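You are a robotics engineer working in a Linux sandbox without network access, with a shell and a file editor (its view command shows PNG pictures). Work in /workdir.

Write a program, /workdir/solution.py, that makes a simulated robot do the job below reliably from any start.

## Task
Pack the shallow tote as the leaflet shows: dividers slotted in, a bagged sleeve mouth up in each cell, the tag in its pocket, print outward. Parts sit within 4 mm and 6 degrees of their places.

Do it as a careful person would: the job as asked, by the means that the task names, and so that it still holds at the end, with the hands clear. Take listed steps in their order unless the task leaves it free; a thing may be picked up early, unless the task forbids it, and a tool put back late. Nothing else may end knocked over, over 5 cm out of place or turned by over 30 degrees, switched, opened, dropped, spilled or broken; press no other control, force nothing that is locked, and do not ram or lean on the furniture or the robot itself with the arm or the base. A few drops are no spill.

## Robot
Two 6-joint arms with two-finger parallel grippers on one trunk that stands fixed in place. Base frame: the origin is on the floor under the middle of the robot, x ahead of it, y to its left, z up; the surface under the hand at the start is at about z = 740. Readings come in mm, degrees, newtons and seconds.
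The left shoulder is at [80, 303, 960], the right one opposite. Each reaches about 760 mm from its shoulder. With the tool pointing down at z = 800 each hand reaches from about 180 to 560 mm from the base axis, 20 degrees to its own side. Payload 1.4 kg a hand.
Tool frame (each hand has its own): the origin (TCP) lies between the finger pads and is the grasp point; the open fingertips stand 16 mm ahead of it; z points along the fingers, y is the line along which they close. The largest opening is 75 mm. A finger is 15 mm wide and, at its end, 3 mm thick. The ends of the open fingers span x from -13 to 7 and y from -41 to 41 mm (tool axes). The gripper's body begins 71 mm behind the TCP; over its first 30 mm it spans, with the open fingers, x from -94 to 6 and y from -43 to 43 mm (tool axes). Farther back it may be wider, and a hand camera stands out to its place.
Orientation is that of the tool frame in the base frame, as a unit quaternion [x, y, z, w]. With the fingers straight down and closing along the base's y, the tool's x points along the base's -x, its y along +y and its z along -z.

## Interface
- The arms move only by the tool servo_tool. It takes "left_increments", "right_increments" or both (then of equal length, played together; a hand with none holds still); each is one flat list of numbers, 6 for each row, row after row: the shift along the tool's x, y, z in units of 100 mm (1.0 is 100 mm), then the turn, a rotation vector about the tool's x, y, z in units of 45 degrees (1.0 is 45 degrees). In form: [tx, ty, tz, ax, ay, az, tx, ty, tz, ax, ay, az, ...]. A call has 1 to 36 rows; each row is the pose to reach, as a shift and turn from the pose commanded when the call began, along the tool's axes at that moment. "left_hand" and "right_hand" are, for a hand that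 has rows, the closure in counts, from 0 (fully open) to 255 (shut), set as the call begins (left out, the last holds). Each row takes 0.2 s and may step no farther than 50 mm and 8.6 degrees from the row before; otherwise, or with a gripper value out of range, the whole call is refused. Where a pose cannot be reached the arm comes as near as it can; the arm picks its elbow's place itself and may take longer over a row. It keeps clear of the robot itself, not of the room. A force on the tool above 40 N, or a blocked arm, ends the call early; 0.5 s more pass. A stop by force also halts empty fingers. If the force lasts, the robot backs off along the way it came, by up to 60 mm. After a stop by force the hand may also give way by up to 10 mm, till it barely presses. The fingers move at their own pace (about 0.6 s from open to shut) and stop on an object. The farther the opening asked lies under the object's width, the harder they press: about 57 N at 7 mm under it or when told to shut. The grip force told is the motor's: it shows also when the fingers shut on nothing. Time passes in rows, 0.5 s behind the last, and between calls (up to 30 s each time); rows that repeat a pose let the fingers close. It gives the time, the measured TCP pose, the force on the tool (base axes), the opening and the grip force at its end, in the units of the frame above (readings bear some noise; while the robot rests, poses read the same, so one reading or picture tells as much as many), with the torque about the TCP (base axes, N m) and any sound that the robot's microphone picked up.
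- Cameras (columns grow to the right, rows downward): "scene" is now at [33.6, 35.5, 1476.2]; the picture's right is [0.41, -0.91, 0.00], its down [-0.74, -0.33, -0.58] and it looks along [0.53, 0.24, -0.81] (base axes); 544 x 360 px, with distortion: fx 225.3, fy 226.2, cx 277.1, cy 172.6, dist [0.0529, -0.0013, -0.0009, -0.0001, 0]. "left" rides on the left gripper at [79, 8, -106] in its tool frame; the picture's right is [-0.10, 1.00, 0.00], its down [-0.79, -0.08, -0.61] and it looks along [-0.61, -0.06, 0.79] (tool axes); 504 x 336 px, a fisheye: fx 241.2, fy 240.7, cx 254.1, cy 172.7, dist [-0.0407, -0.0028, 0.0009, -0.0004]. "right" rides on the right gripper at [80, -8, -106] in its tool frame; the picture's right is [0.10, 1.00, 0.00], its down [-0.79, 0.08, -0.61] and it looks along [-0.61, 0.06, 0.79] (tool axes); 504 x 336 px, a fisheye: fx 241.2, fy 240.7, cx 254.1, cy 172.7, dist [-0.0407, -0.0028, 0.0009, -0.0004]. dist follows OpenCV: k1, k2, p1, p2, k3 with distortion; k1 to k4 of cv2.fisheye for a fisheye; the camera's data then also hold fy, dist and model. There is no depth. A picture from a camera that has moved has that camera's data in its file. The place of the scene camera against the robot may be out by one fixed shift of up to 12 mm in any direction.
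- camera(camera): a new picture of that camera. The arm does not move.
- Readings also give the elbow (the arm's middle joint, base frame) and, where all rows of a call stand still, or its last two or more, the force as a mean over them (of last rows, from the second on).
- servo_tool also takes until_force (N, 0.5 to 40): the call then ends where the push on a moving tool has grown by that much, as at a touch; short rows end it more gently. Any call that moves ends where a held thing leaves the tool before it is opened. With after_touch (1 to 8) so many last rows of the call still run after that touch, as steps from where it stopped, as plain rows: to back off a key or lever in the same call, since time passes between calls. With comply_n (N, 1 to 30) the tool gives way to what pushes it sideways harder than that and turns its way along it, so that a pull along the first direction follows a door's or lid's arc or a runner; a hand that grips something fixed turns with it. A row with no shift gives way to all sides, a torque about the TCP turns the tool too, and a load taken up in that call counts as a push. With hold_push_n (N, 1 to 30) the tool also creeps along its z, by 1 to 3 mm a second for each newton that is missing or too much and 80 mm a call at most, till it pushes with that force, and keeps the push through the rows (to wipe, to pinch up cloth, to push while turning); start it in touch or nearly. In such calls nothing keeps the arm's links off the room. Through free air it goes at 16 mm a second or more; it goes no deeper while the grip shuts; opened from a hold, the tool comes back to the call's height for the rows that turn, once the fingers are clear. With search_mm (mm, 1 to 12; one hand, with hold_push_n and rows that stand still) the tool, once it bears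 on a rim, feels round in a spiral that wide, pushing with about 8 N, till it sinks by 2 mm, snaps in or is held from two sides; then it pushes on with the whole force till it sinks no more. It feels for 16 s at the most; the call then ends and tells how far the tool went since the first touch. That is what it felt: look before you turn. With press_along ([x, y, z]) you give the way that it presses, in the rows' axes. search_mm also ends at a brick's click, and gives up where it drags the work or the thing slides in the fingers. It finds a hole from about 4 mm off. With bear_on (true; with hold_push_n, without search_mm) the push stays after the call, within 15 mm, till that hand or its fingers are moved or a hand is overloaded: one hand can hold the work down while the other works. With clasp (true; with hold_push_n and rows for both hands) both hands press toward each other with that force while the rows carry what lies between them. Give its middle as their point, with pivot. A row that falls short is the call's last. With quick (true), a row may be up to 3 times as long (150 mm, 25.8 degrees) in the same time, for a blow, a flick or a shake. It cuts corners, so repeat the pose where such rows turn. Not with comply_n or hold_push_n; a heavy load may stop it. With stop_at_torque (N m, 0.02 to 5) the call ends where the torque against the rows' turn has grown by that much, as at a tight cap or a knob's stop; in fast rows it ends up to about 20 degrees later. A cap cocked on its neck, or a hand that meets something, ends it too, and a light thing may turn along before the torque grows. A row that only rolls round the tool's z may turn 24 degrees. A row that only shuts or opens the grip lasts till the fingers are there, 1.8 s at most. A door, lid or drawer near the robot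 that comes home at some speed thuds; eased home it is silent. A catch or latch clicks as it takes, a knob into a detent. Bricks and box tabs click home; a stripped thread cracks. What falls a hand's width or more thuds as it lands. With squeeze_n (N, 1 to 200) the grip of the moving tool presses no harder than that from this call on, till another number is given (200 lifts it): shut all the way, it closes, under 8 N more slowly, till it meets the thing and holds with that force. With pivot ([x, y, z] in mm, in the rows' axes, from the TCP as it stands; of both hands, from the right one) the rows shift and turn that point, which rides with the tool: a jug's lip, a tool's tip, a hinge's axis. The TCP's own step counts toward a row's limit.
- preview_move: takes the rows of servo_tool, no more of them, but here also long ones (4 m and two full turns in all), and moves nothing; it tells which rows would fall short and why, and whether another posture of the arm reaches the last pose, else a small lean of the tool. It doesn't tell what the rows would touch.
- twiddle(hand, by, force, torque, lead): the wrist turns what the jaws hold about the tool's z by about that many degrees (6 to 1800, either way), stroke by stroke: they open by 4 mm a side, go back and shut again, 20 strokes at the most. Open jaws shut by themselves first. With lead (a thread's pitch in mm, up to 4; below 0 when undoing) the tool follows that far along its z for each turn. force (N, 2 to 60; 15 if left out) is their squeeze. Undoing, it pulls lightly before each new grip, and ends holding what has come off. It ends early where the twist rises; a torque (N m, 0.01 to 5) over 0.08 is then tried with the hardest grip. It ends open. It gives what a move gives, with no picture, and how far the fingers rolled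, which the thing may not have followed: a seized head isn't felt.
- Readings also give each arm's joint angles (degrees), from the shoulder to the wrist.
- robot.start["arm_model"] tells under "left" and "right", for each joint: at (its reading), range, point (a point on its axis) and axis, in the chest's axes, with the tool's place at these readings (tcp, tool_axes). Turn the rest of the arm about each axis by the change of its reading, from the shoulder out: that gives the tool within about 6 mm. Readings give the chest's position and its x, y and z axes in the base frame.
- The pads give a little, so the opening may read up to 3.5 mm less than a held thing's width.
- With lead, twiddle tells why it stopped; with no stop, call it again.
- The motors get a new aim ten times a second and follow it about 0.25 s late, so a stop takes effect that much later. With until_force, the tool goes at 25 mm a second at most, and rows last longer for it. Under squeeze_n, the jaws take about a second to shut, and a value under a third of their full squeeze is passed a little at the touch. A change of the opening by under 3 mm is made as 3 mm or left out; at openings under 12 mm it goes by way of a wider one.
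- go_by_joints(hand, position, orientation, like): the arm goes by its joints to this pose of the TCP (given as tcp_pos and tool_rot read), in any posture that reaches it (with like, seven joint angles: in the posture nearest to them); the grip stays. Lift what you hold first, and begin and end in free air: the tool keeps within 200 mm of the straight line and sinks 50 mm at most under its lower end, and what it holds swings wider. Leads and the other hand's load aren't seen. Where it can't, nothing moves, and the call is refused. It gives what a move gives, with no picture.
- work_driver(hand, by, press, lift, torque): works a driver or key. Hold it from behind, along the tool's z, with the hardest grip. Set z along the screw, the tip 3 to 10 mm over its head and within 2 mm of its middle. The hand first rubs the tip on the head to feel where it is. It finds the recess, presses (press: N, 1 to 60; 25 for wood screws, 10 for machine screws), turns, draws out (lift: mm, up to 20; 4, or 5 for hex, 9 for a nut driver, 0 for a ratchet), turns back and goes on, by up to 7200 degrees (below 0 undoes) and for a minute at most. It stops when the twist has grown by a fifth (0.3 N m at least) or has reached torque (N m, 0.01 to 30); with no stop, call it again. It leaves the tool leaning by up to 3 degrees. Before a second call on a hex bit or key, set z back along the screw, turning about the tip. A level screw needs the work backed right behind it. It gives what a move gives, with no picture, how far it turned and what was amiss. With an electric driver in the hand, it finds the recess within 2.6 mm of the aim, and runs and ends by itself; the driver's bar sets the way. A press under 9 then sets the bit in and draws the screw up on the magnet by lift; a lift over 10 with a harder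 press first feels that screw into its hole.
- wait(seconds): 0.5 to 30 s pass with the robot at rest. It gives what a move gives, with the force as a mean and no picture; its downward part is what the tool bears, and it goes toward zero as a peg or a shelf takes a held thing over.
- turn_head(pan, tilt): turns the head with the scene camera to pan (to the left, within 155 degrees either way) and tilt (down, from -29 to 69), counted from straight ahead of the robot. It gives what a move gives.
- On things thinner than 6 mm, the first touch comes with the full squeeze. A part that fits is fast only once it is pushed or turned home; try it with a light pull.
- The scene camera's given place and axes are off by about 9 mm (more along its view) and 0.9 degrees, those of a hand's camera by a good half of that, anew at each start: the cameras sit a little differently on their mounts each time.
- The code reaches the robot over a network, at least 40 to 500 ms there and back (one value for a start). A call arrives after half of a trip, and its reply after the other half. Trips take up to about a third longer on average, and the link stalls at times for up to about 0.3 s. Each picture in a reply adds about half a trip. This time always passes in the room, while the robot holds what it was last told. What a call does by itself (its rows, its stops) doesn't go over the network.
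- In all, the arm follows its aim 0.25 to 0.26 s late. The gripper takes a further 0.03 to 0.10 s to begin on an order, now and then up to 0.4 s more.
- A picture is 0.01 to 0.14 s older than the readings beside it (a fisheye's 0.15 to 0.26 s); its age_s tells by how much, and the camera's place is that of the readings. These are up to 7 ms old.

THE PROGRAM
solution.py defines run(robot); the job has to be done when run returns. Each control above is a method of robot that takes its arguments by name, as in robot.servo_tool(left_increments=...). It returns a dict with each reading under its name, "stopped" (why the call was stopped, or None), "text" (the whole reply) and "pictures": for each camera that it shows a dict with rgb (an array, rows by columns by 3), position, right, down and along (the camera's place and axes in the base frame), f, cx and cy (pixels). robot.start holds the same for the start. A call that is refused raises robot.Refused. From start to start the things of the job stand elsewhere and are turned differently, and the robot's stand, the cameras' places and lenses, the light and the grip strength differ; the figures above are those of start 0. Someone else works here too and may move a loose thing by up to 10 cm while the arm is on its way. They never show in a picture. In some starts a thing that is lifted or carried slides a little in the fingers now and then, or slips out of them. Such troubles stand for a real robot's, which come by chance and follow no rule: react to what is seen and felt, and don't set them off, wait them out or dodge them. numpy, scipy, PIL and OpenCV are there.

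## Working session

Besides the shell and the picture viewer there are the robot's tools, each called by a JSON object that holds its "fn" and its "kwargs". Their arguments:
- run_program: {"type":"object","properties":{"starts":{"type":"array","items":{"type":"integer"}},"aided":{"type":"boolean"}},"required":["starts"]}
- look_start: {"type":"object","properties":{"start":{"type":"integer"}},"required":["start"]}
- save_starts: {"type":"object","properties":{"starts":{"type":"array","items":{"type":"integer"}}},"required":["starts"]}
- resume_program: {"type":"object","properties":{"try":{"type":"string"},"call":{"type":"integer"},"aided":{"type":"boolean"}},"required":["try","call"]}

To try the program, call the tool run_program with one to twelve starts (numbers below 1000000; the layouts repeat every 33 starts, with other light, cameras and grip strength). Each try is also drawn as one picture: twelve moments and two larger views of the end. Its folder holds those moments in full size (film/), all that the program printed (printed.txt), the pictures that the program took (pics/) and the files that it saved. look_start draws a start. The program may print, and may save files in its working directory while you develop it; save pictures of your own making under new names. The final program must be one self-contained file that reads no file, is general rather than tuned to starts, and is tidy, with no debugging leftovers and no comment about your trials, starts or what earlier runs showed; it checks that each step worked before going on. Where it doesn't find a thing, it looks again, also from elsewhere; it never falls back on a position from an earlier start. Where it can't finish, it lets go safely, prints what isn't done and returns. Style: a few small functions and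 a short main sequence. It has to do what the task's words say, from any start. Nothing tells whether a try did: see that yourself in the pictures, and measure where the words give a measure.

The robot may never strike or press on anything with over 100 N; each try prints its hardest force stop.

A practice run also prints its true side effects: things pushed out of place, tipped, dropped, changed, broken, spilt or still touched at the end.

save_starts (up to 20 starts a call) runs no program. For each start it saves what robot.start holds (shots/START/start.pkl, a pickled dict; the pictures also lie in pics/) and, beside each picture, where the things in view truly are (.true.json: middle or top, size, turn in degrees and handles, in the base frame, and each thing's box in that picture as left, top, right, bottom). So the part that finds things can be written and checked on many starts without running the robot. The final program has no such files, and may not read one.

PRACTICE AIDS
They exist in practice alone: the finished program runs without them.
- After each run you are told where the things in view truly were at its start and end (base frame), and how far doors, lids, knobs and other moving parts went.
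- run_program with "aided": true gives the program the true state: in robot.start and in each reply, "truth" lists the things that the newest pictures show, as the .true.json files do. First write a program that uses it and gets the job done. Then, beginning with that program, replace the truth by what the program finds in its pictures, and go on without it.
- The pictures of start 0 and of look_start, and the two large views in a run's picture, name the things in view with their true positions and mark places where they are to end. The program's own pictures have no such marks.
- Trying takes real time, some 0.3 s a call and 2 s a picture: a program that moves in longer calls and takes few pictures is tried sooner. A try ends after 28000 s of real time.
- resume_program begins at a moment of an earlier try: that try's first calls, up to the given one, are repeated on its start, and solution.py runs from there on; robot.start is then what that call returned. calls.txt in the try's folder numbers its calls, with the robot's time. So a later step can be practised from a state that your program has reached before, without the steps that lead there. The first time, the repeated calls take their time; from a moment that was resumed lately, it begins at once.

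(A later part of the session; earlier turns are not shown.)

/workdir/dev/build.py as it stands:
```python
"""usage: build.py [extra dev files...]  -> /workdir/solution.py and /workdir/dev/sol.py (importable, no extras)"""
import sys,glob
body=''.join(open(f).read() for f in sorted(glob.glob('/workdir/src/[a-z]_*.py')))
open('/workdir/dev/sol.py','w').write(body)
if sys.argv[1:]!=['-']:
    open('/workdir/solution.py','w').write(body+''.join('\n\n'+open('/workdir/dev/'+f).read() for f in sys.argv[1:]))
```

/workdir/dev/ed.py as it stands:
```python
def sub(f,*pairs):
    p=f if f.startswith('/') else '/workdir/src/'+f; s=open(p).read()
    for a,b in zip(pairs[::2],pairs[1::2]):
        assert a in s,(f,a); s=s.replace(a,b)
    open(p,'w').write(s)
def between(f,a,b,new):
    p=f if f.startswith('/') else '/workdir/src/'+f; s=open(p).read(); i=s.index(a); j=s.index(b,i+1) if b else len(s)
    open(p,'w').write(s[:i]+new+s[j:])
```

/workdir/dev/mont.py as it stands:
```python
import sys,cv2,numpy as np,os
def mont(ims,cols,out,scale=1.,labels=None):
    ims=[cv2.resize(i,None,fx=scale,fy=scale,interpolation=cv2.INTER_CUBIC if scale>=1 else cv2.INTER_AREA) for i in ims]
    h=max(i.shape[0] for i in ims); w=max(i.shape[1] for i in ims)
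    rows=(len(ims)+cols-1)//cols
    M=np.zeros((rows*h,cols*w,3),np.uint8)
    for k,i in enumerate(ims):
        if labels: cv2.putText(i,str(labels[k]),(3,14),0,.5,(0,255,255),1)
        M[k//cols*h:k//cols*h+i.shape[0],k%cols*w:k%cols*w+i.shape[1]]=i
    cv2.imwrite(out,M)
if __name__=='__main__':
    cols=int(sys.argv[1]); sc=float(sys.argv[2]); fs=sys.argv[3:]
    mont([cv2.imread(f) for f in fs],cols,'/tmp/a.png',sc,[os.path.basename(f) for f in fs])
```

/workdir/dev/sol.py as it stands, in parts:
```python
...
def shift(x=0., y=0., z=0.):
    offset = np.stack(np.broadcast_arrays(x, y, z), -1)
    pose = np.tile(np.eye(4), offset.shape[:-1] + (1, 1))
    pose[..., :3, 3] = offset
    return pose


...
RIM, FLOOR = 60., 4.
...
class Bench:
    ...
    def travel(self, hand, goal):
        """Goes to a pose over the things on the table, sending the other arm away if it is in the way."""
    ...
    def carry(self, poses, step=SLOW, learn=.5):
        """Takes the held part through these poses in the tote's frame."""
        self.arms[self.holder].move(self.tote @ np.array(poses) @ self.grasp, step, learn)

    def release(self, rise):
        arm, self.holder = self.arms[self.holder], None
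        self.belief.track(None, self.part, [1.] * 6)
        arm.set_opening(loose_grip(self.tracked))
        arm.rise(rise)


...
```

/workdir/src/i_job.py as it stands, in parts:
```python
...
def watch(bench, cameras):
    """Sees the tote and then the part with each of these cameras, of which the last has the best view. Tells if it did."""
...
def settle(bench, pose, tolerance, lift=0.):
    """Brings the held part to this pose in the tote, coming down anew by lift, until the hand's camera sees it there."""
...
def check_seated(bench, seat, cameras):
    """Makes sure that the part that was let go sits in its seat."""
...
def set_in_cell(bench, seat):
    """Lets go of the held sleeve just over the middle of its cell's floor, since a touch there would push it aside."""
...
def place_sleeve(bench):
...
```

```bash
cd /workdir; grep -B6 -A22 "slipped out" runs/018_start14/log.txt | grep -vE "tote (ok|FAIL)" | cut -c1-200 | head -90
```

```text
[168 t262] f195 r part ok 113 0.66/0.64 [0.3 0.9 0.5 0.1 -0.2 0.1] m0.9 at [356.4 -56.6 771] err [4 -10 1] tilt 0/0
[169 t264] mv r 3 [356 -57 773] miss [-0.1 -0.2 0.3] [0 0.1 -0.1] room 100 w 69.4 
[170 t266] grip right 0.0 47.0
[170 t266] == set_down step 4
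[171 t267] REPLY servo_tool stopped in row 4 (right hand): the held thing left the tool; the commanded pose is now the measured one | clock: 267.4 left_tcp_pos: [31 {}
[171 t267] mv r 9 [327 -170 802] miss [27.5 106.8 71.5] [0 -0.5 0.1] room 60 w 0.0 
[171 t267] !! set_down what the right hand held has slipped out
[171 t267] == recover step 4
[171 t267] == survey step 4
[172 t273] mv r 24 [135 -580 990] miss [-0.2 -2.1 -0.3] [0.3 -0.2 0.2] room 48 w 0.0 
[173 t277] mv l 15 [135 580 990] miss [-2.6 -0.4 -5] [0 -0.3 -0.1] room 48 w 57.9 
[175 t278] f197 s stand ok 227 0.96/0.96 [0 0.2 0.2 -0.1 0 0] m0.4 [506.4 -360.5 19.3]
[175 t278] == find_stray step 4
[175 t278] == survey step 4
[177 t280] f199 s stand ok 226 0.96/0.96 [0 0.1 0.2 0 0 0] m0.3 [506.3 -360.4 19.3]
[177 t280] == survey step 4
[179 t281] f201 s stand ok 227 0.96/0.95 [0 0 0.1 0 0 0] m0.3 [506.2 -360.3 19.3]
[179 t281] == plan_drag step 4
[179 t281] == take_sleeve step 4
[180 t284] grip right 70.0 70.4
[181 t290] mv r 26 [356 -57 832] miss [-3.6 -0.2 1.9] [-0.4 0.3 0] room 48 w 70.4 
[182 t290] f204 r part ok 128 0.75/0.70 [-6.1 2.1 1.7 0 -0.1 0] m1.3 at [351 -59.5 771.3] err [3 -9 1] tilt 0/0
[183 t293] mv r 6 [351 -59 795] miss [0.6 1.2 1.6] [0.1 -0.2 -0.1] room 82 w 70.4 
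[184 t293] f205 r part ok 120 0.71/0.64 [0.8 -0.1 0.9 0.1 -0.3 0] m0.8 at [351 -59.6 771.5] err [3 -9 2] tilt 0/0
--
[399 t643] f362 l part ok 123 0.71/0.62 [-0.5 0.3 -0.2 0.2 -0.1 0] m0.7 at [553.9 295.5 770.2] err [18 -9 0] tilt 0/0
[400 t645] mv l 3 [554 296 772] miss [1.3 -0.3 0.7] [0 -0.3 0.1] room 99 w 70.1 
[401 t646] grip left 0.0 47.0
[401 t646] == set_in_cell step 11
[402 t648] REPLY servo_tool stopped in row 4 (left hand): the held thing left the tool; the commanded pose is now the measured one | clock: 648.2 left_tcp_pos: [54 {}
[402 t648] mv l 11 [562 82 844] miss [-2.4 194.5 31.7] [13.7 -0.4 29.1] room 5 w 0.0 
[402 t648] !! set_in_cell what the left hand held has slipped out
[402 t648] == recover step 11
[402 t648] == survey step 11
[403 t654] mv l 23 [135 580 990] miss [0.4 3.1 -2.7] [0.4 -0.1 -0.1] room 48 w 0.0 
[405 t655] f364 s stand ok 227 0.96/0.95 [0 0 0.1 0 0 0] m0.2 [507.5 -360 19.5]
[405 t655] == find_stray step 11
[405 t655] == survey step 11
[407 t656] f366 s stand ok 228 0.97/0.95 [0 0 0 0 0 0] m0.2 [507.6 -359.9 19.5]
[407 t656] == take_sleeve step 11
[408 t658] grip left 70.0 70.4
[409 t664] mv l 23 [554 296 832] miss [-2.4 -0.7 -1.1] [0.4 0.4 0.1] room 49 w 70.4 
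[410 t664] f367 l part ok 120 0.69/0.61 [-5.6 -15.9 0.5 0.2 -0.3 -0.2] m2.1 at [548 281.3 770] err [17 -8 0] tilt 0/0
[411 t666] mv l 5 [548 281 794] miss [-1.1 -1.3 -0.5] [0 0.3 0.2] room 93 w 70.4 
[412 t666] f368 l part ok 127 0.73/0.64 [-1.4 -1.8 -1.5 0.2 0.1 -0.1] m1.6 at [547.4 280.2 769.8] err [16 -9 0] tilt 0/0
[413 t668] mv l 3 [547 280 772] miss [0.3 0 -0.1] [0.2 0.4 -0.1] room 104 w 70.4 
[414 t669] grip left 0.0 47.0
[414 t669] == set_in_cell step 11
[415 t672] mv l 11 [558 81 843] miss [-2.9 -1.6 0.6] [0.1 0.4 0.4] room 12 w 47.0 
[416 t672] f371 l part ok 66 0.52/0.52 [0.2 -0.1 0.4 0.2 -1.4 0] m1.1 seat [-7 -1.7 70 0.4 -0.7 -0.6] err [1 -2 0] tilt 1/1
```

```bash
cd /workdir; python - <<'E'
import sys; sys.path.insert(0,'dev')
from ed import *
between('i_job.py','def set_in_cell(','def place_sleeve(','''def set_in_cell(bench, seat):
    """Sets the held sleeve on the middle of its cell's floor and lets go of it there."""
    hand, on_floor = bench.holder, shift(z=-1.) @ seat
    bench.travel(hand, bench.tote @ shift(z=RIM + 8.) @ seat @ bench.grasp)
    watch(bench, [hand])
    bench.carry([shift(z=RIM - 8.) @ seat, shift(z=7.) @ seat], learn=.8)
    watch(bench, [hand])
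    bench.carry([shift(z=9.) @ seat, on_floor], learn=.8)
    settle(bench, on_floor, [1.1, 1.1, 1.7], lift=10.)
    bench.release(55.)
    check_seated(bench, seat, [hand])


''')
E
python dev/build.py log.py
```

```text
(no output)
```

{"fn": "run_program", "kwargs": {"starts": [38,43,46,52,53,55,57,64], "aided": true}}

```text
start 38: the program crashed; ended at 463 s after 290 calls; force stops 0; side effects: none; picture: runs/019_start38/film.png
truly, at the start (base frame, mm): shallow blue tote middle [508.0, -46.0, 770.0], turned 6.0 degrees; long divider middle [514.0, -237.0, 768.0], turned 9.0 degrees; cross divider middle [570.0, -277.0, 768.0], turned 9.0 degrees; cross divider middle [577.0, -325.0, 768.0], turned 9.0 degrees; cross divider middle [584.0, -372.0, 768.0], turned 9.0 degrees; green tote tag middle [416.0, -360.0, 783.0], turned -81.0 degrees; small bagged sleeve middle [629.0, 154.0, 755.0], turned -166.0 degrees; small bagged sleeve middle [408.0, 317.0, 755.0], turned -57.0 degrees; small bagged sleeve middle [312.0, 299.0, 755.0], turned -100.0 degrees; small bagged sleeve middle [525.0, 177.0, 755.0], turned -177.0 degrees; small bagged sleeve middle [339.0, 506.0, 755.0], turned 116.0 degrees; small bagged sleeve middle [396.0, 415.0, 755.0], turned -29.0 degrees; small bagged sleeve middle [348.0, 161.0, 755.0], turned 152.0 degrees; small bagged sleeve middle [522.0, 371.0, 755.0], turned 112.0 degrees; divider stand middle [522.0, -309.0, 753.0], turned -81.0 degrees
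truly, at the end (base frame, mm): shallow blue tote middle [445.0, 49.0, 770.0], turned -3.0 degrees; long divider middle [445.0, 52.0, 764.0], turned -3.0 degrees; cross divider middle [445.0, 53.0, 764.0], turned 87.0 degrees; cross divider middle [376.0, 56.0, 764.0], turned 87.0 degrees; cross divider middle [514.0, 49.0, 764.0], turned 87.0 degrees; green tote tag middle [416.0, -360.0, 783.0], turned -81.0 degrees; small bagged sleeve middle [629.0, 154.0, 755.0], turned -166.0 degrees; small bagged sleeve middle [338.0, 12.0, 759.0], turned -59.0 degrees; small bagged sleeve middle [478.0, 6.0, 759.0], turned 168.0 degrees; small bagged sleeve middle [345.0, 103.0, 759.0], turned -148.0 degrees; small bagged sleeve middle [408.0, 11.0, 759.0], turned 85.0 degrees; small bagged sleeve middle [551.0, 92.0, 759.0], turned -30.0 degrees; small bagged sleeve middle [481.0, 96.0, 759.0], turned -136.0 degrees; small bagged sleeve middle [413.0, 99.0, 759.0], turned 95.0 degrees; tote leaflet middle [807.0, 124.0, 873.0], turned -87.0 degrees; divider stand middle [522.0, -309.0, 753.0], turned -81.0 degrees
t144 step 3 take_sleeve a sleeve is not where it was
t273 step 6 set_in_cell what the left hand held has slipped out
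calls 290 shots 114 clock 462.8 real 447
Traceback (most recent call last):
  File "solution.py", line 1748, in run
    _p = _Proxy(robot); _run(_p); _score(_p)
                        ~~~~^^^^
  File "solution.py", line 1639, in run
    if not persist(bench, next_step):
           ~~~~~~~^^^^^^^^^^^^^^^^^^
  File "solution.py", line 1613, in persist
    return action(bench)
  File "solution.py", line 1600, in next_step
    (place_sleeve if bench.todo[0].part is SLEEVE else place_flat)(bench)
    ~~~~~~~~~~~~~~~~~~~~~~~~~~~~~~~~~~~~~~~~~~~~~~~~~~~~~~~~~~~~~~^^^^^^^
  File "solution.py", line 1519, in place_sleeve
    park_sleeve(bench, next_sleeves(bench), bench.tote[None])
    ~~~~~~~~~~~^^^^^^^^^^^^^^^^^^^^^^^^^^^^^^^^^^^^^^^^^^^^^^
  File "solution.py", line 1490, in park_sleeve
    take_sleeve(bench, pick)
    ~~~~~~~~~~~^^^^^^^^^^^^^
  File "solution.py", line 1710, in g
    try: return f(*a, **k)
                ~^^^^^^^^^
  File "solution.py", line 1479, in take_sleeve
    standing = sight_sleeve(bench, bench.look(pick.hand), pick)
  File "solution.py", line 1456, in sight_sleeve
    if not bench.see(shot, 'part'):
           ~~~~~~~~~^^^^^^^^^^^^^^
  File "solution.py", line 964, in see
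    seen = observe() or lenient and shot.camera in HANDS and observe(doubts=doubts) or name == 'part' and observe(evenness=0.)
           ~~~~~~~^^
  File "solution.py", line 1677, in _obs
    ok = _observe(self, shot, name, model, *a, **k)
  File "solution.py", line 553, in observe
    fit = self.fit(shot, name, model)
  File "solution.py", line 546, in fit
    return fit_edges(shot, model, pose, jacobian @ self.cov @ jacobian.T + LEAST_DOUBT)
  File "solution.py", line 1672, in fit_edges
    fit = _fit_edges(shot, model, pose, prior)
  File "solution.py", line 440, in fit_edges
    seen = sample(shot.clear, pixels) > .99
           ~~~~~~^^^^^^^^^^^^^^^^^^^^
  File "solution.py", line 338, in sample
    flat = np.asarray(pixels, np.float32).reshape(len(pixels), -1, 2)
ValueError: cannot reshape array of size 0 into shape (0,newaxis,2)

start 43: the program ran to its end; ended at 1013 s after 531 calls; force stops 0; side effects: none; picture: runs/019_start43/film.png
truly, at the start (base frame, mm): shallow blue tote middle [555.0, 49.0, 770.0], turned 95.0 degrees; long divider middle [547.0, -225.0, 768.0], turned -7.0 degrees; cross divider middle [591.0, -279.0, 768.0], turned -7.0 degrees; cross divider middle [585.0, -326.0, 768.0], turned -7.0 degrees; cross divider middle [579.0, -374.0, 768.0], turned -7.0 degrees; green tote tag middle [420.0, -317.0, 783.0], turned -97.0 degrees; small bagged sleeve middle [400.0, 265.0, 755.0], turned 12.0 degrees; small bagged sleeve middle [381.0, 92.0, 755.0], turned -144.0 degrees; small bagged sleeve middle [321.0, 367.0, 755.0], turned -95.0 degrees; small bagged sleeve middle [568.0, 294.0, 755.0], turned 42.0 degrees; small bagged sleeve middle [450.0, 396.0, 755.0], turned 132.0 degrees; small bagged sleeve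 middle [361.0, 523.0, 755.0], turned -86.0 degrees; small bagged sleeve middle [351.0, 451.0, 755.0], turned -111.0 degrees; small bagged sleeve middle [637.0, 381.0, 755.0], turned 96.0 degrees; divider stand middle [536.0, -296.0, 753.0], turned -97.0 degrees
truly, at the end (base frame, mm): shallow blue tote middle [446.0, 104.0, 770.0], turned 16.0 degrees; long divider middle [445.0, 107.0, 764.0], turned 16.0 degrees; cross divider middle [446.0, 107.0, 764.0], turned -74.0 degrees; cross divider middle [379.0, 87.0, 764.0], turned -74.0 degrees; cross divider middle [512.0, 126.0, 764.0], turned -74.0 degrees; green tote tag middle [474.0, 10.0, 785.0], turned 16.0 degrees; small bagged sleeve middle [533.0, 182.0, 759.0], turned -155.0 degrees; small bagged sleeve middle [400.0, 142.0, 759.0], turned 95.0 degrees; small bagged sleeve middle [423.0, 54.0, 759.0], turned -82.0 degrees; small bagged sleeve middle [334.0, 123.0, 759.0], turned -138.0 degrees; small bagged sleeve middle [489.0, 74.0, 759.0], turned 11.0 degrees; small bagged sleeve middle [467.0, 160.0, 759.0], turned 92.0 degrees; small bagged sleeve middle [357.0, 36.0, 759.0], turned -128.0 degrees; small bagged sleeve middle [556.0, 93.0, 759.0], turned 94.0 degrees; yellow grease tin middle [415.0, -795.0, 755.0], turned -100.0 degrees; blue bearing box middle [370.0, -890.0, 751.0], turned -84.0 degrees
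t70 step 0 take_flat the stand is not where it was
t92 step 0 take_flat the stand is not where it was
t108 step 0 take_flat the stand is not where it was
t124 step 0 take_flat the stand is not where it was
t442 step 6 check_seated the sleeve is not in the middle of its seat
t528 step 6 check_seated the sleeve is not in the middle of its seat
t624 step 7 set_in_cell the tote is not where it was
t646 step 7 set_in_cell the tote is not where it was
t872 step 12 check_sleeves the tote is not where it was
t963 step 12 survey the tote and the stand were not both found
t970 step 12 survey the tote and the stand were not both found
t978 step 12 survey the tote and the stand were not both found
t985 step 12 survey the tote and the stand were not both found
t993 step 12 survey the tote and the stand were not both found
t1000 step 12 survey the tote and the stand were not both found
t1009 step 12 survey the tote and the stand were not both found
Stopped: the tote and the stand were not both found.
Not in place: sleeve
errors 0.9 1.4 1.9 1.2 1.7 1.0 1.2 2.7 0.4 1.9 1.4 1.4 1.0
calls 531 shots 199 clock 1012.0 real 924

start 46: the program ran to its end; ended at 983 s after 571 calls; force stops 0; side effects: none; picture: runs/019_start46/film.png
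truly, at the start (base frame, mm): shallow blue tote middle [513.0, -11.0, 770.0], turned 65.0 degrees; long divider middle [467.0, -247.0, 768.0], turned -1.0 degrees; cross divider middle [516.0, -296.0, 768.0], turned -1.0 degrees; cross divider middle [516.0, -344.0, 768.0], turned -1.0 degrees; cross divider middle [515.0, -392.0, 768.0], turned -1.0 degrees; green tote tag middle [350.0, -353.0, 783.0], turned -91.0 degrees; small bagged sleeve middle [396.0, 259.0, 755.0], turned 1.0 degrees; small bagged sleeve middle [433.0, 373.0, 755.0], turned 151.0 degrees; small bagged sleeve middle [310.0, 193.0, 755.0], turned -101.0 degrees; small bagged sleeve middle [323.0, 307.0, 755.0], turned -163.0 degrees; small bagged sleeve middle [658.0, 264.0, 755.0], turned 100.0 degrees; small bagged sleeve middle [479.0, 243.0, 755.0], turned -77.0 degrees; small bagged sleeve middle [572.0, 216.0, 755.0], turned 0.0 degrees; small bagged sleeve middle [633.0, 367.0, 755.0], turned 64.0 degrees; divider stand middle [463.0, -319.0, 753.0], turned -91.0 degrees
truly, at the end (base frame, mm): shallow blue tote middle [401.0, 15.0, 770.0], turned -77.0 degrees; long divider middle [405.0, 16.0, 764.0], turned -77.0 degrees; cross divider middle [406.0, 16.0, 764.0], turned -167.0 degrees; cross divider middle [389.0, 83.0, 764.0], turned -167.0 degrees; cross divider middle [421.0, -51.0, 764.0], turned 13.0 degrees; green tote tag middle [305.0, -7.0, 785.0], turned -77.0 degrees; small bagged sleeve middle [473.0, -76.0, 759.0], turned -60.0 degrees; small bagged sleeve middle [455.0, -8.0, 759.0], turned 45.0 degrees; small bagged sleeve middle [338.0, 105.0, 759.0], turned -86.0 degrees; small bagged sleeve middle [353.0, 40.0, 759.0], turned 121.0 degrees; small bagged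 sleeve middle [369.0, -29.0, 759.0], turned 9.0 degrees; small bagged sleeve middle [438.0, 59.0, 759.0], turned -168.0 degrees; small bagged sleeve middle [425.0, 127.0, 759.0], turned -46.0 degrees; small bagged sleeve middle [385.0, -97.0, 759.0], turned -42.0 degrees
t679 step 12 check_seated the tag is not seen in its seat
t770 step 12 check_seated the tag is not seen in its seat
t858 step 12 check_seated the tag is not seen in its seat
errors 0.1 1.1 0.4 0.7 0.3 2.6 1.1 1.5 2.2 0.9 1.3 1.6 0.3
calls 571 shots 227 clock 982.6 real 923

start 52: the program ran to its end; ended at 773 s after 386 calls; force stops 0; side effects: none; picture: runs/019_start52/film.png
truly, at the start (base frame, mm): shallow blue tote middle [342.0, 149.0, 770.0], turned 94.0 degrees; long divider middle [453.0, -122.0, 768.0], turned -3.0 degrees; cross divider middle [501.0, -173.0, 768.0], turned -3.0 degrees; cross divider middle [498.0, -221.0, 768.0], turned -3.0 degrees; cross divider middle [495.0, -269.0, 768.0], turned -3.0 degrees; green tote tag middle [333.0, -223.0, 783.0], turned -93.0 degrees; small bagged sleeve middle [423.0, 360.0, 755.0], turned 19.0 degrees; small bagged sleeve middle [309.0, 378.0, 755.0], turned -13.0 degrees; small bagged sleeve middle [521.0, 500.0, 755.0], turned 127.0 degrees; small bagged sleeve middle [265.0, 600.0, 755.0], turned 158.0 degrees; small bagged sleeve middle [427.0, 554.0, 755.0], turned -26.0 degrees; small bagged sleeve middle [296.0, 462.0, 755.0], turned -73.0 degrees; small bagged sleeve middle [557.0, 129.0, 755.0], turned -43.0 degrees; small bagged sleeve middle [621.0, 345.0, 755.0], turned -108.0 degrees; divider stand middle [447.0, -194.0, 753.0], turned -93.0 degrees
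truly, at the end (base frame, mm): shallow blue tote middle [359.0, 125.0, 770.0], turned 46.0 degrees; long divider middle [357.0, 127.0, 764.0], turned 46.0 degrees; cross divider middle [357.0, 127.0, 764.0], turned -44.0 degrees; cross divider middle [310.0, 77.0, 764.0], turned -44.0 degrees; cross divider middle [405.0, 176.0, 764.0], turned -44.0 degrees; green tote tag middle [430.0, 57.0, 785.0], turned 46.0 degrees; small bagged sleeve middle [364.0, 71.0, 759.0], turned -130.0 degrees; small bagged sleeve middle [463.0, 171.0, 759.0], turned -177.0 degrees; small bagged sleeve middle [349.0, 183.0, 759.0], turned -53.0 degrees; small bagged sleeve middle [316.0, 22.0, 759.0], turned -35.0 degrees; small bagged sleeve middle [397.0, 234.0, 759.0], turned 171.0 degrees; small bagged sleeve middle [413.0, 121.0, 759.0], turned 109.0 degrees; small bagged sleeve middle [300.0, 131.0, 759.0], turned 179.0 degrees; small bagged sleeve middle [254.0, 83.0, 759.0], turned 100.0 degrees; yellow grease tin middle [315.0, -745.0, 755.0], turned -100.0 degrees; blue bearing box middle [270.0, -840.0, 751.0], turned -84.0 degrees
t32 step 0 take_flat the stand is not where it was
t54 step 0 take_flat the stand is not where it was
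t70 step 0 take_flat the stand is not where it was
t86 step 0 take_flat the stand is not where it was
t103 step 0 take_flat the stand is not where it was
t119 step 0 take_flat the stand is not where it was
t135 step 0 take_flat the stand is not where it was
t392 step 4 set_in_cell what the left hand held has slipped out
errors 1.2 1.2 2.1 1.7 2.3 2.9 1.1 0.8 0.1 1.1 1.1 2.7 0.4
calls 386 shots 150 clock 772.2 real 701

start 53: the program ran to its end; ended at 712 s after 352 calls; force stops 0; side effects: none; picture: runs/019_start53/film.png
truly, at the start (base frame, mm): shallow blue tote middle [491.0, -47.0, 770.0], turned -5.0 degrees; long divider middle [502.0, -307.0, 768.0], turned 12.0 degrees; cross divider middle [561.0, -344.0, 768.0], turned 12.0 degrees; cross divider middle [570.0, -391.0, 768.0], turned 12.0 degrees; cross divider middle [580.0, -438.0, 768.0], turned 12.0 degrees; green tote tag middle [411.0, -435.0, 783.0], turned -78.0 degrees; small bagged sleeve middle [427.0, 124.0, 755.0], turned -92.0 degrees; small bagged sleeve middle [336.0, 300.0, 755.0], turned -18.0 degrees; small bagged sleeve middle [426.0, 425.0, 755.0], turned 37.0 degrees; small bagged sleeve middle [302.0, 412.0, 755.0], turned 76.0 degrees; small bagged sleeve middle [503.0, 225.0, 755.0], turned -99.0 degrees; small bagged sleeve middle [571.0, 340.0, 755.0], turned 96.0 degrees; small bagged sleeve middle [600.0, 204.0, 755.0], turned 26.0 degrees; small bagged sleeve middle [419.0, 240.0, 755.0], turned 129.0 degrees; divider stand middle [514.0, -378.0, 753.0], turned -78.0 degrees
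truly, at the end (base frame, mm): shallow blue tote middle [438.0, 73.0, 770.0], turned -64.0 degrees; long divider middle [442.0, 74.0, 764.0], turned -64.0 degrees; cross divider middle [442.0, 74.0, 764.0], turned 26.0 degrees; cross divider middle [411.0, 137.0, 764.0], turned 26.0 degrees; cross divider middle [472.0, 12.0, 764.0], turned 26.0 degrees; green tote tag middle [351.0, 29.0, 785.0], turned -64.0 degrees; small bagged sleeve middle [357.0, 148.0, 759.0], turned -156.0 degrees; small bagged sleeve middle [416.0, 24.0, 759.0], turned -82.0 degrees; small bagged sleeve middle [387.0, 85.0, 759.0], turned -42.0 degrees; small bagged sleeve middle [449.0, -38.0, 759.0], turned -45.0 degrees; small bagged sleeve middle [526.0, 0.0, 759.0], turned -88.0 degrees; small bagged sleeve middle [465.0, 125.0, 759.0], turned 48.0 degrees; small bagged sleeve middle [435.0, 186.0, 759.0], turned -7.0 degrees; small bagged sleeve middle [497.0, 63.0, 759.0], turned -158.0 degrees
errors 0.9 0.9 0.4 0.8 2.0 1.5 0.4 1.4 1.2 1.4 0.8 1.8 1.6
calls 352 shots 137 clock 711.0 real 647

start 55: the program ran to its end; ended at 576 s after 354 calls; force stops 0; side effects: none; picture: runs/019_start55/film.png
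truly, at the start (base frame, mm): shallow blue tote middle [545.0, 109.0, 770.0], turned -85.0 degrees; long divider middle [492.0, -175.0, 768.0], turned 27.0 degrees; cross divider middle [558.0, -195.0, 768.0], turned 27.0 degrees; cross divider middle [580.0, -238.0, 768.0], turned 27.0 degrees; cross divider middle [601.0, -280.0, 768.0], turned 27.0 degrees; green tote tag middle [437.0, -322.0, 783.0], turned -63.0 degrees; small bagged sleeve middle [655.0, 414.0, 755.0], turned 56.0 degrees; small bagged sleeve middle [429.0, 332.0, 755.0], turned -107.0 degrees; small bagged sleeve middle [298.0, 366.0, 755.0], turned -44.0 degrees; small bagged sleeve middle [717.0, 287.0, 755.0], turned -19.0 degrees; small bagged sleeve middle [633.0, 528.0, 755.0], turned -44.0 degrees; small bagged sleeve middle [343.0, 491.0, 755.0], turned 135.0 degrees; small bagged sleeve middle [362.0, 166.0, 755.0], turned 47.0 degrees; small bagged sleeve middle [338.0, 279.0, 755.0], turned -15.0 degrees; divider stand middle [522.0, -240.0, 753.0], turned -63.0 degrees; yellow grease tin middle [415.0, -745.0, 755.0], turned -100.0 degrees
truly, at the end (base frame, mm): shallow blue tote middle [446.0, 82.0, 770.0], turned -79.0 degrees; long divider middle [450.0, 83.0, 764.0], turned 101.0 degrees; cross divider middle [450.0, 83.0, 764.0], turned 11.0 degrees; cross divider middle [436.0, 150.0, 764.0], turned 11.0 degrees; cross divider middle [464.0, 15.0, 764.0], turned 11.0 degrees; green tote tag middle [438.0, -322.0, 783.0], turned -63.0 degrees; small bagged sleeve middle [413.0, 38.0, 759.0], turned -50.0 degrees; small bagged sleeve middle [472.0, 194.0, 759.0], turned 173.0 degrees; small bagged sleeve middle [514.0, -11.0, 759.0], turned 178.0 degrees; small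 bagged sleeve middle [386.0, 173.0, 759.0], turned -111.0 degrees; small bagged sleeve middle [399.0, 108.0, 759.0], turned 179.0 degrees; small bagged sleeve middle [487.0, 124.0, 759.0], turned 4.0 degrees; small bagged sleeve middle [314.0, 90.0, 755.0], turned -55.0 degrees; small bagged sleeve middle [500.0, 57.0, 759.0], turned -112.0 degrees; yellow grease tin middle [415.0, -745.0, 755.0], turned -100.0 degrees; blue bearing box middle [370.0, -840.0, 751.0], turned -84.0 degrees
t45 step 0 set_down what the left hand held has slipped out
t309 step 5 set_in_cell what the left hand held has slipped out
Stopped: no sleeve can be moved to a better place.
Not in place: sleeve, tag
errors 0.2 0.2 0.9 0.9 1.9 1.1 0.4 0.6 3.4 0.7 2.4 67.1 395.3
calls 354 shots 136 clock 575.0 real 554

start 57: the program ran to its end; ended at 1130 s after 516 calls; force stops 0; side effects: none; picture: runs/019_start57/film.png
truly, at the start (base frame, mm): shallow blue tote middle [412.0, -23.0, 770.0], turned -89.0 degrees; long divider middle [423.0, -308.0, 768.0], turned 11.0 degrees; cross divider middle [481.0, -346.0, 768.0], turned 11.0 degrees; cross divider middle [490.0, -393.0, 768.0], turned 11.0 degrees; cross divider middle [499.0, -440.0, 768.0], turned 11.0 degrees; green tote tag middle [330.0, -434.0, 783.0], turned -79.0 degrees; small bagged sleeve middle [292.0, 419.0, 755.0], turned -41.0 degrees; small bagged sleeve middle [217.0, 242.0, 755.0], turned 75.0 degrees; small bagged sleeve middle [256.0, 139.0, 755.0], turned -167.0 degrees; small bagged sleeve middle [228.0, -65.0, 755.0], turned 166.0 degrees; small bagged sleeve middle [590.0, 270.0, 755.0], turned -116.0 degrees; small bagged sleeve middle [403.0, 213.0, 755.0], turned 112.0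 degrees; small bagged sleeve middle [486.0, 230.0, 755.0], turned -147.0 degrees; small bagged sleeve middle [584.0, -99.0, 755.0], turned 64.0 degrees; divider stand middle [434.0, -379.0, 753.0], turned -79.0 degrees
truly, at the end (base frame, mm): shallow blue tote middle [380.0, -16.0, 770.0], turned -103.0 degrees; long divider middle [384.0, -17.0, 764.0], turned 77.0 degrees; cross divider middle [384.0, -17.0, 764.0], turned -13.0 degrees; cross divider middle [369.0, -84.0, 764.0], turned -13.0 degrees; cross divider middle [400.0, 51.0, 764.0], turned -13.0 degrees; green tote tag middle [485.0, -32.0, 775.0], turned 77.0 degrees; small bagged sleeve middle [405.0, -128.0, 759.0], turned 172.0 degrees; small bagged sleeve middle [452.0, 75.0, 759.0], turned -27.0 degrees; small bagged sleeve middle [419.0, -61.0, 759.0], turned -164.0 degrees; small bagged sleeve middle [347.0, 27.0, 759.0], turned 123.0 degrees; small bagged sleeve middle [318.0, -108.0, 759.0], turned 127.0 degrees; small bagged sleeve middle [364.0, 95.0, 759.0], turned 40.0 degrees; small bagged sleeve middle [335.0, -41.0, 759.0], turned 125.0 degrees; small bagged sleeve middle [437.0, 8.0, 759.0], turned -62.0 degrees; divider stand middle [434.0, -379.0, 753.0], turned -79.0 degrees
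t235 step 4 take_sleeve a sleeve is not where it was
t644 step 11 set_in_cell the tote is not where it was
t768 step 12 check_seated the tag is not seen in its seat
t875 step 12 check_seated the tag is not seen in its seat
t982 step 12 check_seated the tag is not seen in its seat
errors 0.1 0.1 0.9 0.6 1.5 2.4 0.7 1.2 0.6 1.3 2.3 0.9 204.5/2
calls 516 shots 206 clock 1129.4 real 988

start 64: the program ran to its end; ended at 778 s after 459 calls; force stops 0; side effects: none; picture: runs/019_start64/film.png
truly, at the start (base frame, mm): shallow blue tote middle [401.0, 166.0, 770.0], turned 162.0 degrees; long divider middle [389.0, -89.0, 768.0], turned -11.0 degrees; cross divider middle [429.0, -146.0, 768.0], turned -11.0 degrees; cross divider middle [419.0, -193.0, 768.0], turned -11.0 degrees; cross divider middle [410.0, -240.0, 768.0], turned -11.0 degrees; green tote tag middle [255.0, -171.0, 783.0], turned -101.0 degrees; small bagged sleeve middle [271.0, 397.0, 755.0], turned 168.0 degrees; small bagged sleeve middle [264.0, 491.0, 755.0], turned 80.0 degrees; small bagged sleeve middle [343.0, 614.0, 755.0], turned -30.0 degrees; small bagged sleeve middle [385.0, 420.0, 755.0], turned 49.0 degrees; small bagged sleeve middle [429.0, 670.0, 755.0], turned -22.0 degrees; small bagged sleeve middle [435.0, 572.0, 755.0], turned 101.0 degrees; small bagged sleeve middle [545.0, 485.0, 755.0], turned 1.0 degrees; small bagged sleeve middle [576.0, 595.0, 755.0], turned -22.0 degrees; divider stand middle [372.0, -159.0, 753.0], turned -101.0 degrees; yellow grease tin middle [315.0, -695.0, 755.0], turned -100.0 degrees
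truly, at the end (base frame, mm): shallow blue tote middle [403.0, 164.0, 770.0], turned -126.0 degrees; long divider middle [405.0, 163.0, 764.0], turned 54.0 degrees; cross divider middle [405.0, 163.0, 764.0], turned 144.0 degrees; cross divider middle [446.0, 219.0, 764.0], turned 144.0 degrees; cross divider middle [365.0, 107.0, 764.0], turned 144.0 degrees; green tote tag middle [323.0, 222.0, 785.0], turned -127.0 degrees; small bagged sleeve middle [350.0, 161.0, 759.0], turned -17.0 degrees; small bagged sleeve middle [391.0, 217.0, 759.0], turned 61.0 degrees; small bagged sleeve middle [381.0, 51.0, 759.0], turned 162.0 degrees; small bagged sleeve middle [430.0, 271.0, 759.0], turned -86.0 degrees; small bagged sleeve middle [462.0, 165.0, 759.0], turned -30.0 degrees; small bagged sleeve middle [420.0, 108.0, 759.0], turned 141.0 degrees; small bagged sleeve middle [502.0, 220.0, 759.0], turned 27.0 degrees; small bagged sleeve middle [309.0, 106.0, 759.0], turned 169.0 degrees; yellow grease tin middle [315.0, -695.0, 755.0], turned -100.0 degrees; blue bearing box middle [270.0, -790.0, 751.0], turned -84.0 degrees
t20 step 0 take_flat the stand is not where it was
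t40 step 0 take_flat the stand is not where it was
t61 step 0 take_flat the stand is not where it was
t415 step 8 take_sleeve a sleeve is not where it was
t590 step 11 check_seated the sleeve is not in the middle of its seat
t602 step 11 take_sleeve there is no room for the fingers round a sleeve
t682 step 12 check_seated the tag is not seen in its seat
errors 1.8 1.8 1.7 1.4 1.4 1.7 2.0 0.4 1.7 1.4 1.1 2.3 0.6
calls 459 shots 182 clock 778.1 real 748
```

```bash
cd /workdir; for r in 019_start43 019_start52 019_start64; do echo "### $r"; grep -E "stand|^\[0 " runs/$r/log.txt | grep -v '!!' | head -22 | cut -c1-130; done
```

```text
### 019_start43
[0 t0] f1 r right ok 84 0.93/0.93 [-5.6 0.5 -0.9 0.1 0 0] m1.5 
[0 t0] f2 l left ok 81 0.90/0.90 [4 -0.5 -4.8 0 0.1 0] m0.9 
[0 t0] == survey step 0
[4 t10] f4 s stand ok 390 0.71/0.69 [0.5 -1.8 2.2 -0.3 -0.1 0.3] m0.6 [540.8 -304.1 353.5]
[30 t70] f16 r stand FAIL 311 0.81/0.00 [-3.7 -1 -2.9 -0.4 0.4 -0.8] m1.7 [543.9 -305.4 352.5]
[30 t70] f17 r stand FAIL 307 0.80/0.00 [-2.2 -1.2 -2.9 -0.6 0.4 -0.9] m0.9 [543.9 -305.4 352.5]
[34 t84] f19 s stand ok 393 0.72/0.70 [1.4 -1.5 0.4 -0.1 0 0.3] m0.3 [543.6 -304.6 352.4]
[37 t92] f20 r stand FAIL 294 0.76/0.00 [-3.5 -1.3 -3.1 -0.3 0.4 -0.6] m1.2 [543.6 -304.6 352.4]
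[37 t92] f21 r stand FAIL 302 0.78/0.00 [-2.5 -1.4 -3 -0.5 0.5 -0.7] m0.7 [543.6 -304.6 352.4]
[40 t100] f23 s stand ok 396 0.72/0.71 [2 -1.4 0.2 0 0 0.2] m0.3 [543.2 -304.3 352.3]
[43 t108] f24 r stand FAIL 301 0.79/0.00 [-3.4 -1.4 -2.9 -0.4 0.4 -0.6] m1.0 [543.2 -304.3 352.3]
[43 t108] f25 r stand FAIL 303 0.79/0.00 [-2.1 -1.4 -2.8 -0.6 0.4 -0.6] m0.7 [543.2 -304.3 352.3]
[46 t116] f27 s stand ok 401 0.73/0.73 [1.7 -1.3 0.2 0 0 0.2] m0.2 [542.9 -304.2 352.3]
[49 t124] f28 r stand FAIL 306 0.80/0.00 [-3.7 -1.7 -2.8 -0.5 0.5 -0.6] m0.7 [542.9 -304.2 352.3]
[49 t124] f29 r stand FAIL 301 0.78/0.00 [-2.8 -1.7 -2.8 -0.6 0.5 -0.6] m0.5 [542.9 -304.2 352.3]
[52 t132] f31 s stand ok 401 0.73/0.72 [1.7 -1.4 0.1 0 0 0.2] m0.2 [542.6 -304 352.3]
[55 t140] f32 r stand FAIL 309 0.80/0.00 [-3 -1.9 -2.8 -0.6 0.3 -0.6] m0.6 [542.6 -304 352.3]
[55 t140] f33 r stand ok 324 0.87/0.70 [-18.6 -1.8 -2.7 -0.5 0.8 -0.6] m1.4 [533 -303.1 352]
[80 t184] f63 r stand ok 235 0.90/0.90 [-4.6 -7.2 -2 -0.6 0.5 -0.2] m2.5 [532.1 -313.4 351.1]
[106 t234] f97 r stand ok 213 0.87/0.86 [-4 -2.7 -4.2 -0.3 0.7 0.2] m3.3 [530.7 -317.9 350.9]
[133 t275] f133 r stand FAIL 147 0.82/0.79 [-3 -3.9 -4.9 -0.6 0.7 0] m4.0 [530.5 -318 350.8]
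[133 t275] f134 r stand ok 139 0.78/0.75 [-1.8 -4 -5.3 -0.6 0.7 0.2] m1.3 [532 -319.1 351]
### 019_start52
[0 t0] f1 r right ok 76 0.84/0.84 [6.9 0.6 -4.7 0 0 0.1] m1.3 
[0 t0] f2 l left ok 88 0.98/0.97 [1 1.9 1.2 -0.2 -0.1 -0.1] m0.9 
[0 t0] == survey step 0
[4 t12] f4 s stand ok 500 0.91/0.68 [-1.2 -0.5 1 -0.1 0.1 0] m0.3 [441.1 -192.2 356.5]
[11 t32] f9 r stand FAIL 302 0.84/0.30 [0.6 2.6 -3.5 1 1.6 1.4] m1.7 [433.5 -193.1 357.3]
[11 t32] f10 r stand FAIL 303 0.84/0.30 [0.6 2.6 -3.5 1 1.7 1.4] m1.3 [433.5 -193.1 357.3]
[15 t47] f12 s stand ok 486 0.89/0.66 [-0.3 -0.6 0.3 -0.1 0.1 0.2] m0.3 [433.7 -192.6 357.2]
[18 t54] f13 r stand FAIL 296 0.83/0.29 [1.1 2.1 -3.3 1 1.6 1.5] m1.8 [433.7 -192.6 357.2]
[18 t54] f14 r stand FAIL 297 0.83/0.29 [1 2.1 -3.3 1 1.7 1.5] m1.3 [433.7 -192.6 357.2]
[21 t63] f16 s stand ok 497 0.91/0.67 [-0.2 -0.3 0.2 0 0.1 0.1] m0.2 [433.7 -192.2 357.3]
[24 t70] f17 r stand FAIL 301 0.83/0.30 [1 1.4 -3.3 1 1.6 1.5] m1.8 [433.7 -192.2 357.3]
[24 t70] f18 r stand FAIL 302 0.84/0.30 [1 1.4 -3.3 1 1.6 1.5] m1.3 [433.7 -192.2 357.3]
[27 t79] f20 s stand ok 498 0.91/0.68 [0.8 -0.3 0.1 0 0 0.1] m0.2 [433.7 -192 357.3]
[30 t86] f21 r stand FAIL 314 0.87/0.24 [1.2 1.5 -3.4 1 1.6 1.5] m1.6 [433.7 -192 357.3]
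[30 t86] f22 r stand FAIL 314 0.87/0.24 [1.2 1.5 -3.3 1 1.6 1.5] m1.2 [433.7 -192 357.3]
[33 t94] f24 s stand ok 496 0.91/0.70 [-0.3 -0.5 0.1 0 0 0] m0.2 [433.8 -191.7 357.3]
[36 t103] f25 r stand FAIL 310 0.86/0.24 [0.9 1.5 -3.4 1 1.6 1.5] m1.5 [433.8 -191.7 357.3]
[36 t103] f26 r stand FAIL 310 0.86/0.24 [0.9 1.5 -3.4 1 1.6 1.5] m1.2 [433.8 -191.7 357.3]
[39 t111] f28 s stand ok 498 0.91/0.67 [-0.1 -0.4 0.1 0 0 0] m0.1 [433.9 -191.5 357.3]
[42 t119] f29 r stand FAIL 300 0.84/0.25 [0.9 1.8 -3.1 1.1 1.6 1.6] m1.3 [433.9 -191.5 357.3]
[42 t119] f30 r stand FAIL 300 0.84/0.25 [0.9 1.8 -3.1 1.1 1.6 1.6] m1.1 [433.9 -191.5 357.3]
[45 t127] f32 s stand ok 498 0.91/0.66 [0.8 -0.4 0.1 0 0 0] m0.2 [433.9 -191.4 357.3]
### 019_start64
[0 t0] f1 r right ok 78 0.87/0.87 [5 0.2 -8.1 -0.3 -0.1 0.2] m1.6 
[0 t0] f2 l left ok 79 0.88/0.88 [4.7 -1.7 1.9 0 0.1 0] m1.5 
[0 t0] == survey step 0
[4 t9] f4 s stand ok 529 0.97/0.87 [-0.9 1 -0.3 0 0 -0.3] m0.2 [394.8 -164.4 348.6]
[9 t20] f7 l stand FAIL 58 0.19/0.00 [-0.2 -1.4 0.4 -0.1 -0.1 0.1] m0.3 [383.4 -159.4 349.8]
[9 t20] f8 l stand FAIL 267 0.80/0.11 [-14.4 -24.6 -18 -0.4 0 0.6] m3.5 [383.4 -159.4 349.8]
[13 t30] f10 s stand ok 531 0.97/0.88 [-1 -0.7 0 0 0 0.3] m0.1 [383.4 -159.4 349.7]
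[17 t40] f11 l stand FAIL 287 0.85/0.14 [-13.9 -24.4 -18.6 -0.7 -0.4 0.7] m6.3 [383.4 -159.4 349.7]
[17 t40] f12 l stand FAIL 276 0.81/0.14 [-14.7 -24.3 -18.3 -0.5 0.1 0.7] m3.6 [383.4 -159.4 349.7]
[21 t51] f14 s stand ok 530 0.97/0.88 [-0.7 -0.6 0 0 0 0.3] m0.1 [383.7 -159.3 349.7]
[25 t61] f15 l stand FAIL 283 0.84/0.16 [-14.3 -24.8 -19 -0.7 -0.1 0.6] m5.4 [383.7 -159.3 349.7]
[25 t61] f16 l stand FAIL 282 0.83/0.16 [-14.5 -24.7 -18.9 -0.5 0 0.7] m3.5 [383.7 -159.3 349.7]
[29 t71] f18 s stand ok 531 0.97/0.88 [-0.5 -0.5 0 0 0 0.3] m0.1 [383.9 -159.3 349.7]
[33 t81] f19 l stand FAIL 288 0.85/0.14 [-14.5 -25.3 -19.4 -0.7 -0.1 0.7] m4.5 [383.9 -159.3 349.7]
[33 t81] f20 l stand ok 294 0.88/0.59 [-18.9 -25.3 -19.4 -0.6 0 0.7] m3.3 [371.7 -161.6 351.7]
[58 t119] f53 r stand ok 256 0.96/0.82 [-2.9 -0.2 -0.2 -0.7 0.1 -0.8] m2.3 [370.5 -157.3 349.6]
[86 t162] f85 r stand ok 207 0.87/0.81 [0.8 -0.8 -0.1 -0.1 -0.1 -0.2] m0.8 [369 -153.6 349.4]
[113 t197] f117 r stand ok 126 0.76/0.72 [-0.3 -0.2 -0.8 -0.2 0.1 0.1] m0.9 [369.7 -152.8 349.6]
[203 t348] f198 s stand ok 230 0.97/0.97 [1.2 2.7 0.3 0 0 0.2] m0.4 [370.8 -149.2 350.1]
[205 t349] f200 s stand ok 230 0.97/0.97 [-0.1 0 0.2 0 0 0] m0.2 [370.8 -149.1 350.1]
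[240 t420] f229 s stand ok 232 0.98/0.98 [-0.1 -0.1 0.2 0 0 0] m0.2 [370.3 -148.6 350.1]
[351 t596] f318 s stand ok 231 0.98/0.98 [-0.1 0 0.1 0 0 0] m0.2 [370 -148.1 350.1]
```

```bash
cd /workdir; python dev/fits.py 019_start43 2 1.4 16 33; cp /tmp/a.png /tmp/b.png; python dev/fits.py 019_start52 2 1.4 9 13; cp /tmp/a.png /tmp/c.png; python dev/fits.py 019_start64 2 1.4 11 20; python -c "
import cv2,numpy as np
cv2.imwrite('/tmp/a.png',np.vstack([cv2.imread('/tmp/%s.png'%k) for k in 'bca']))"
```

```text
(no output)
```

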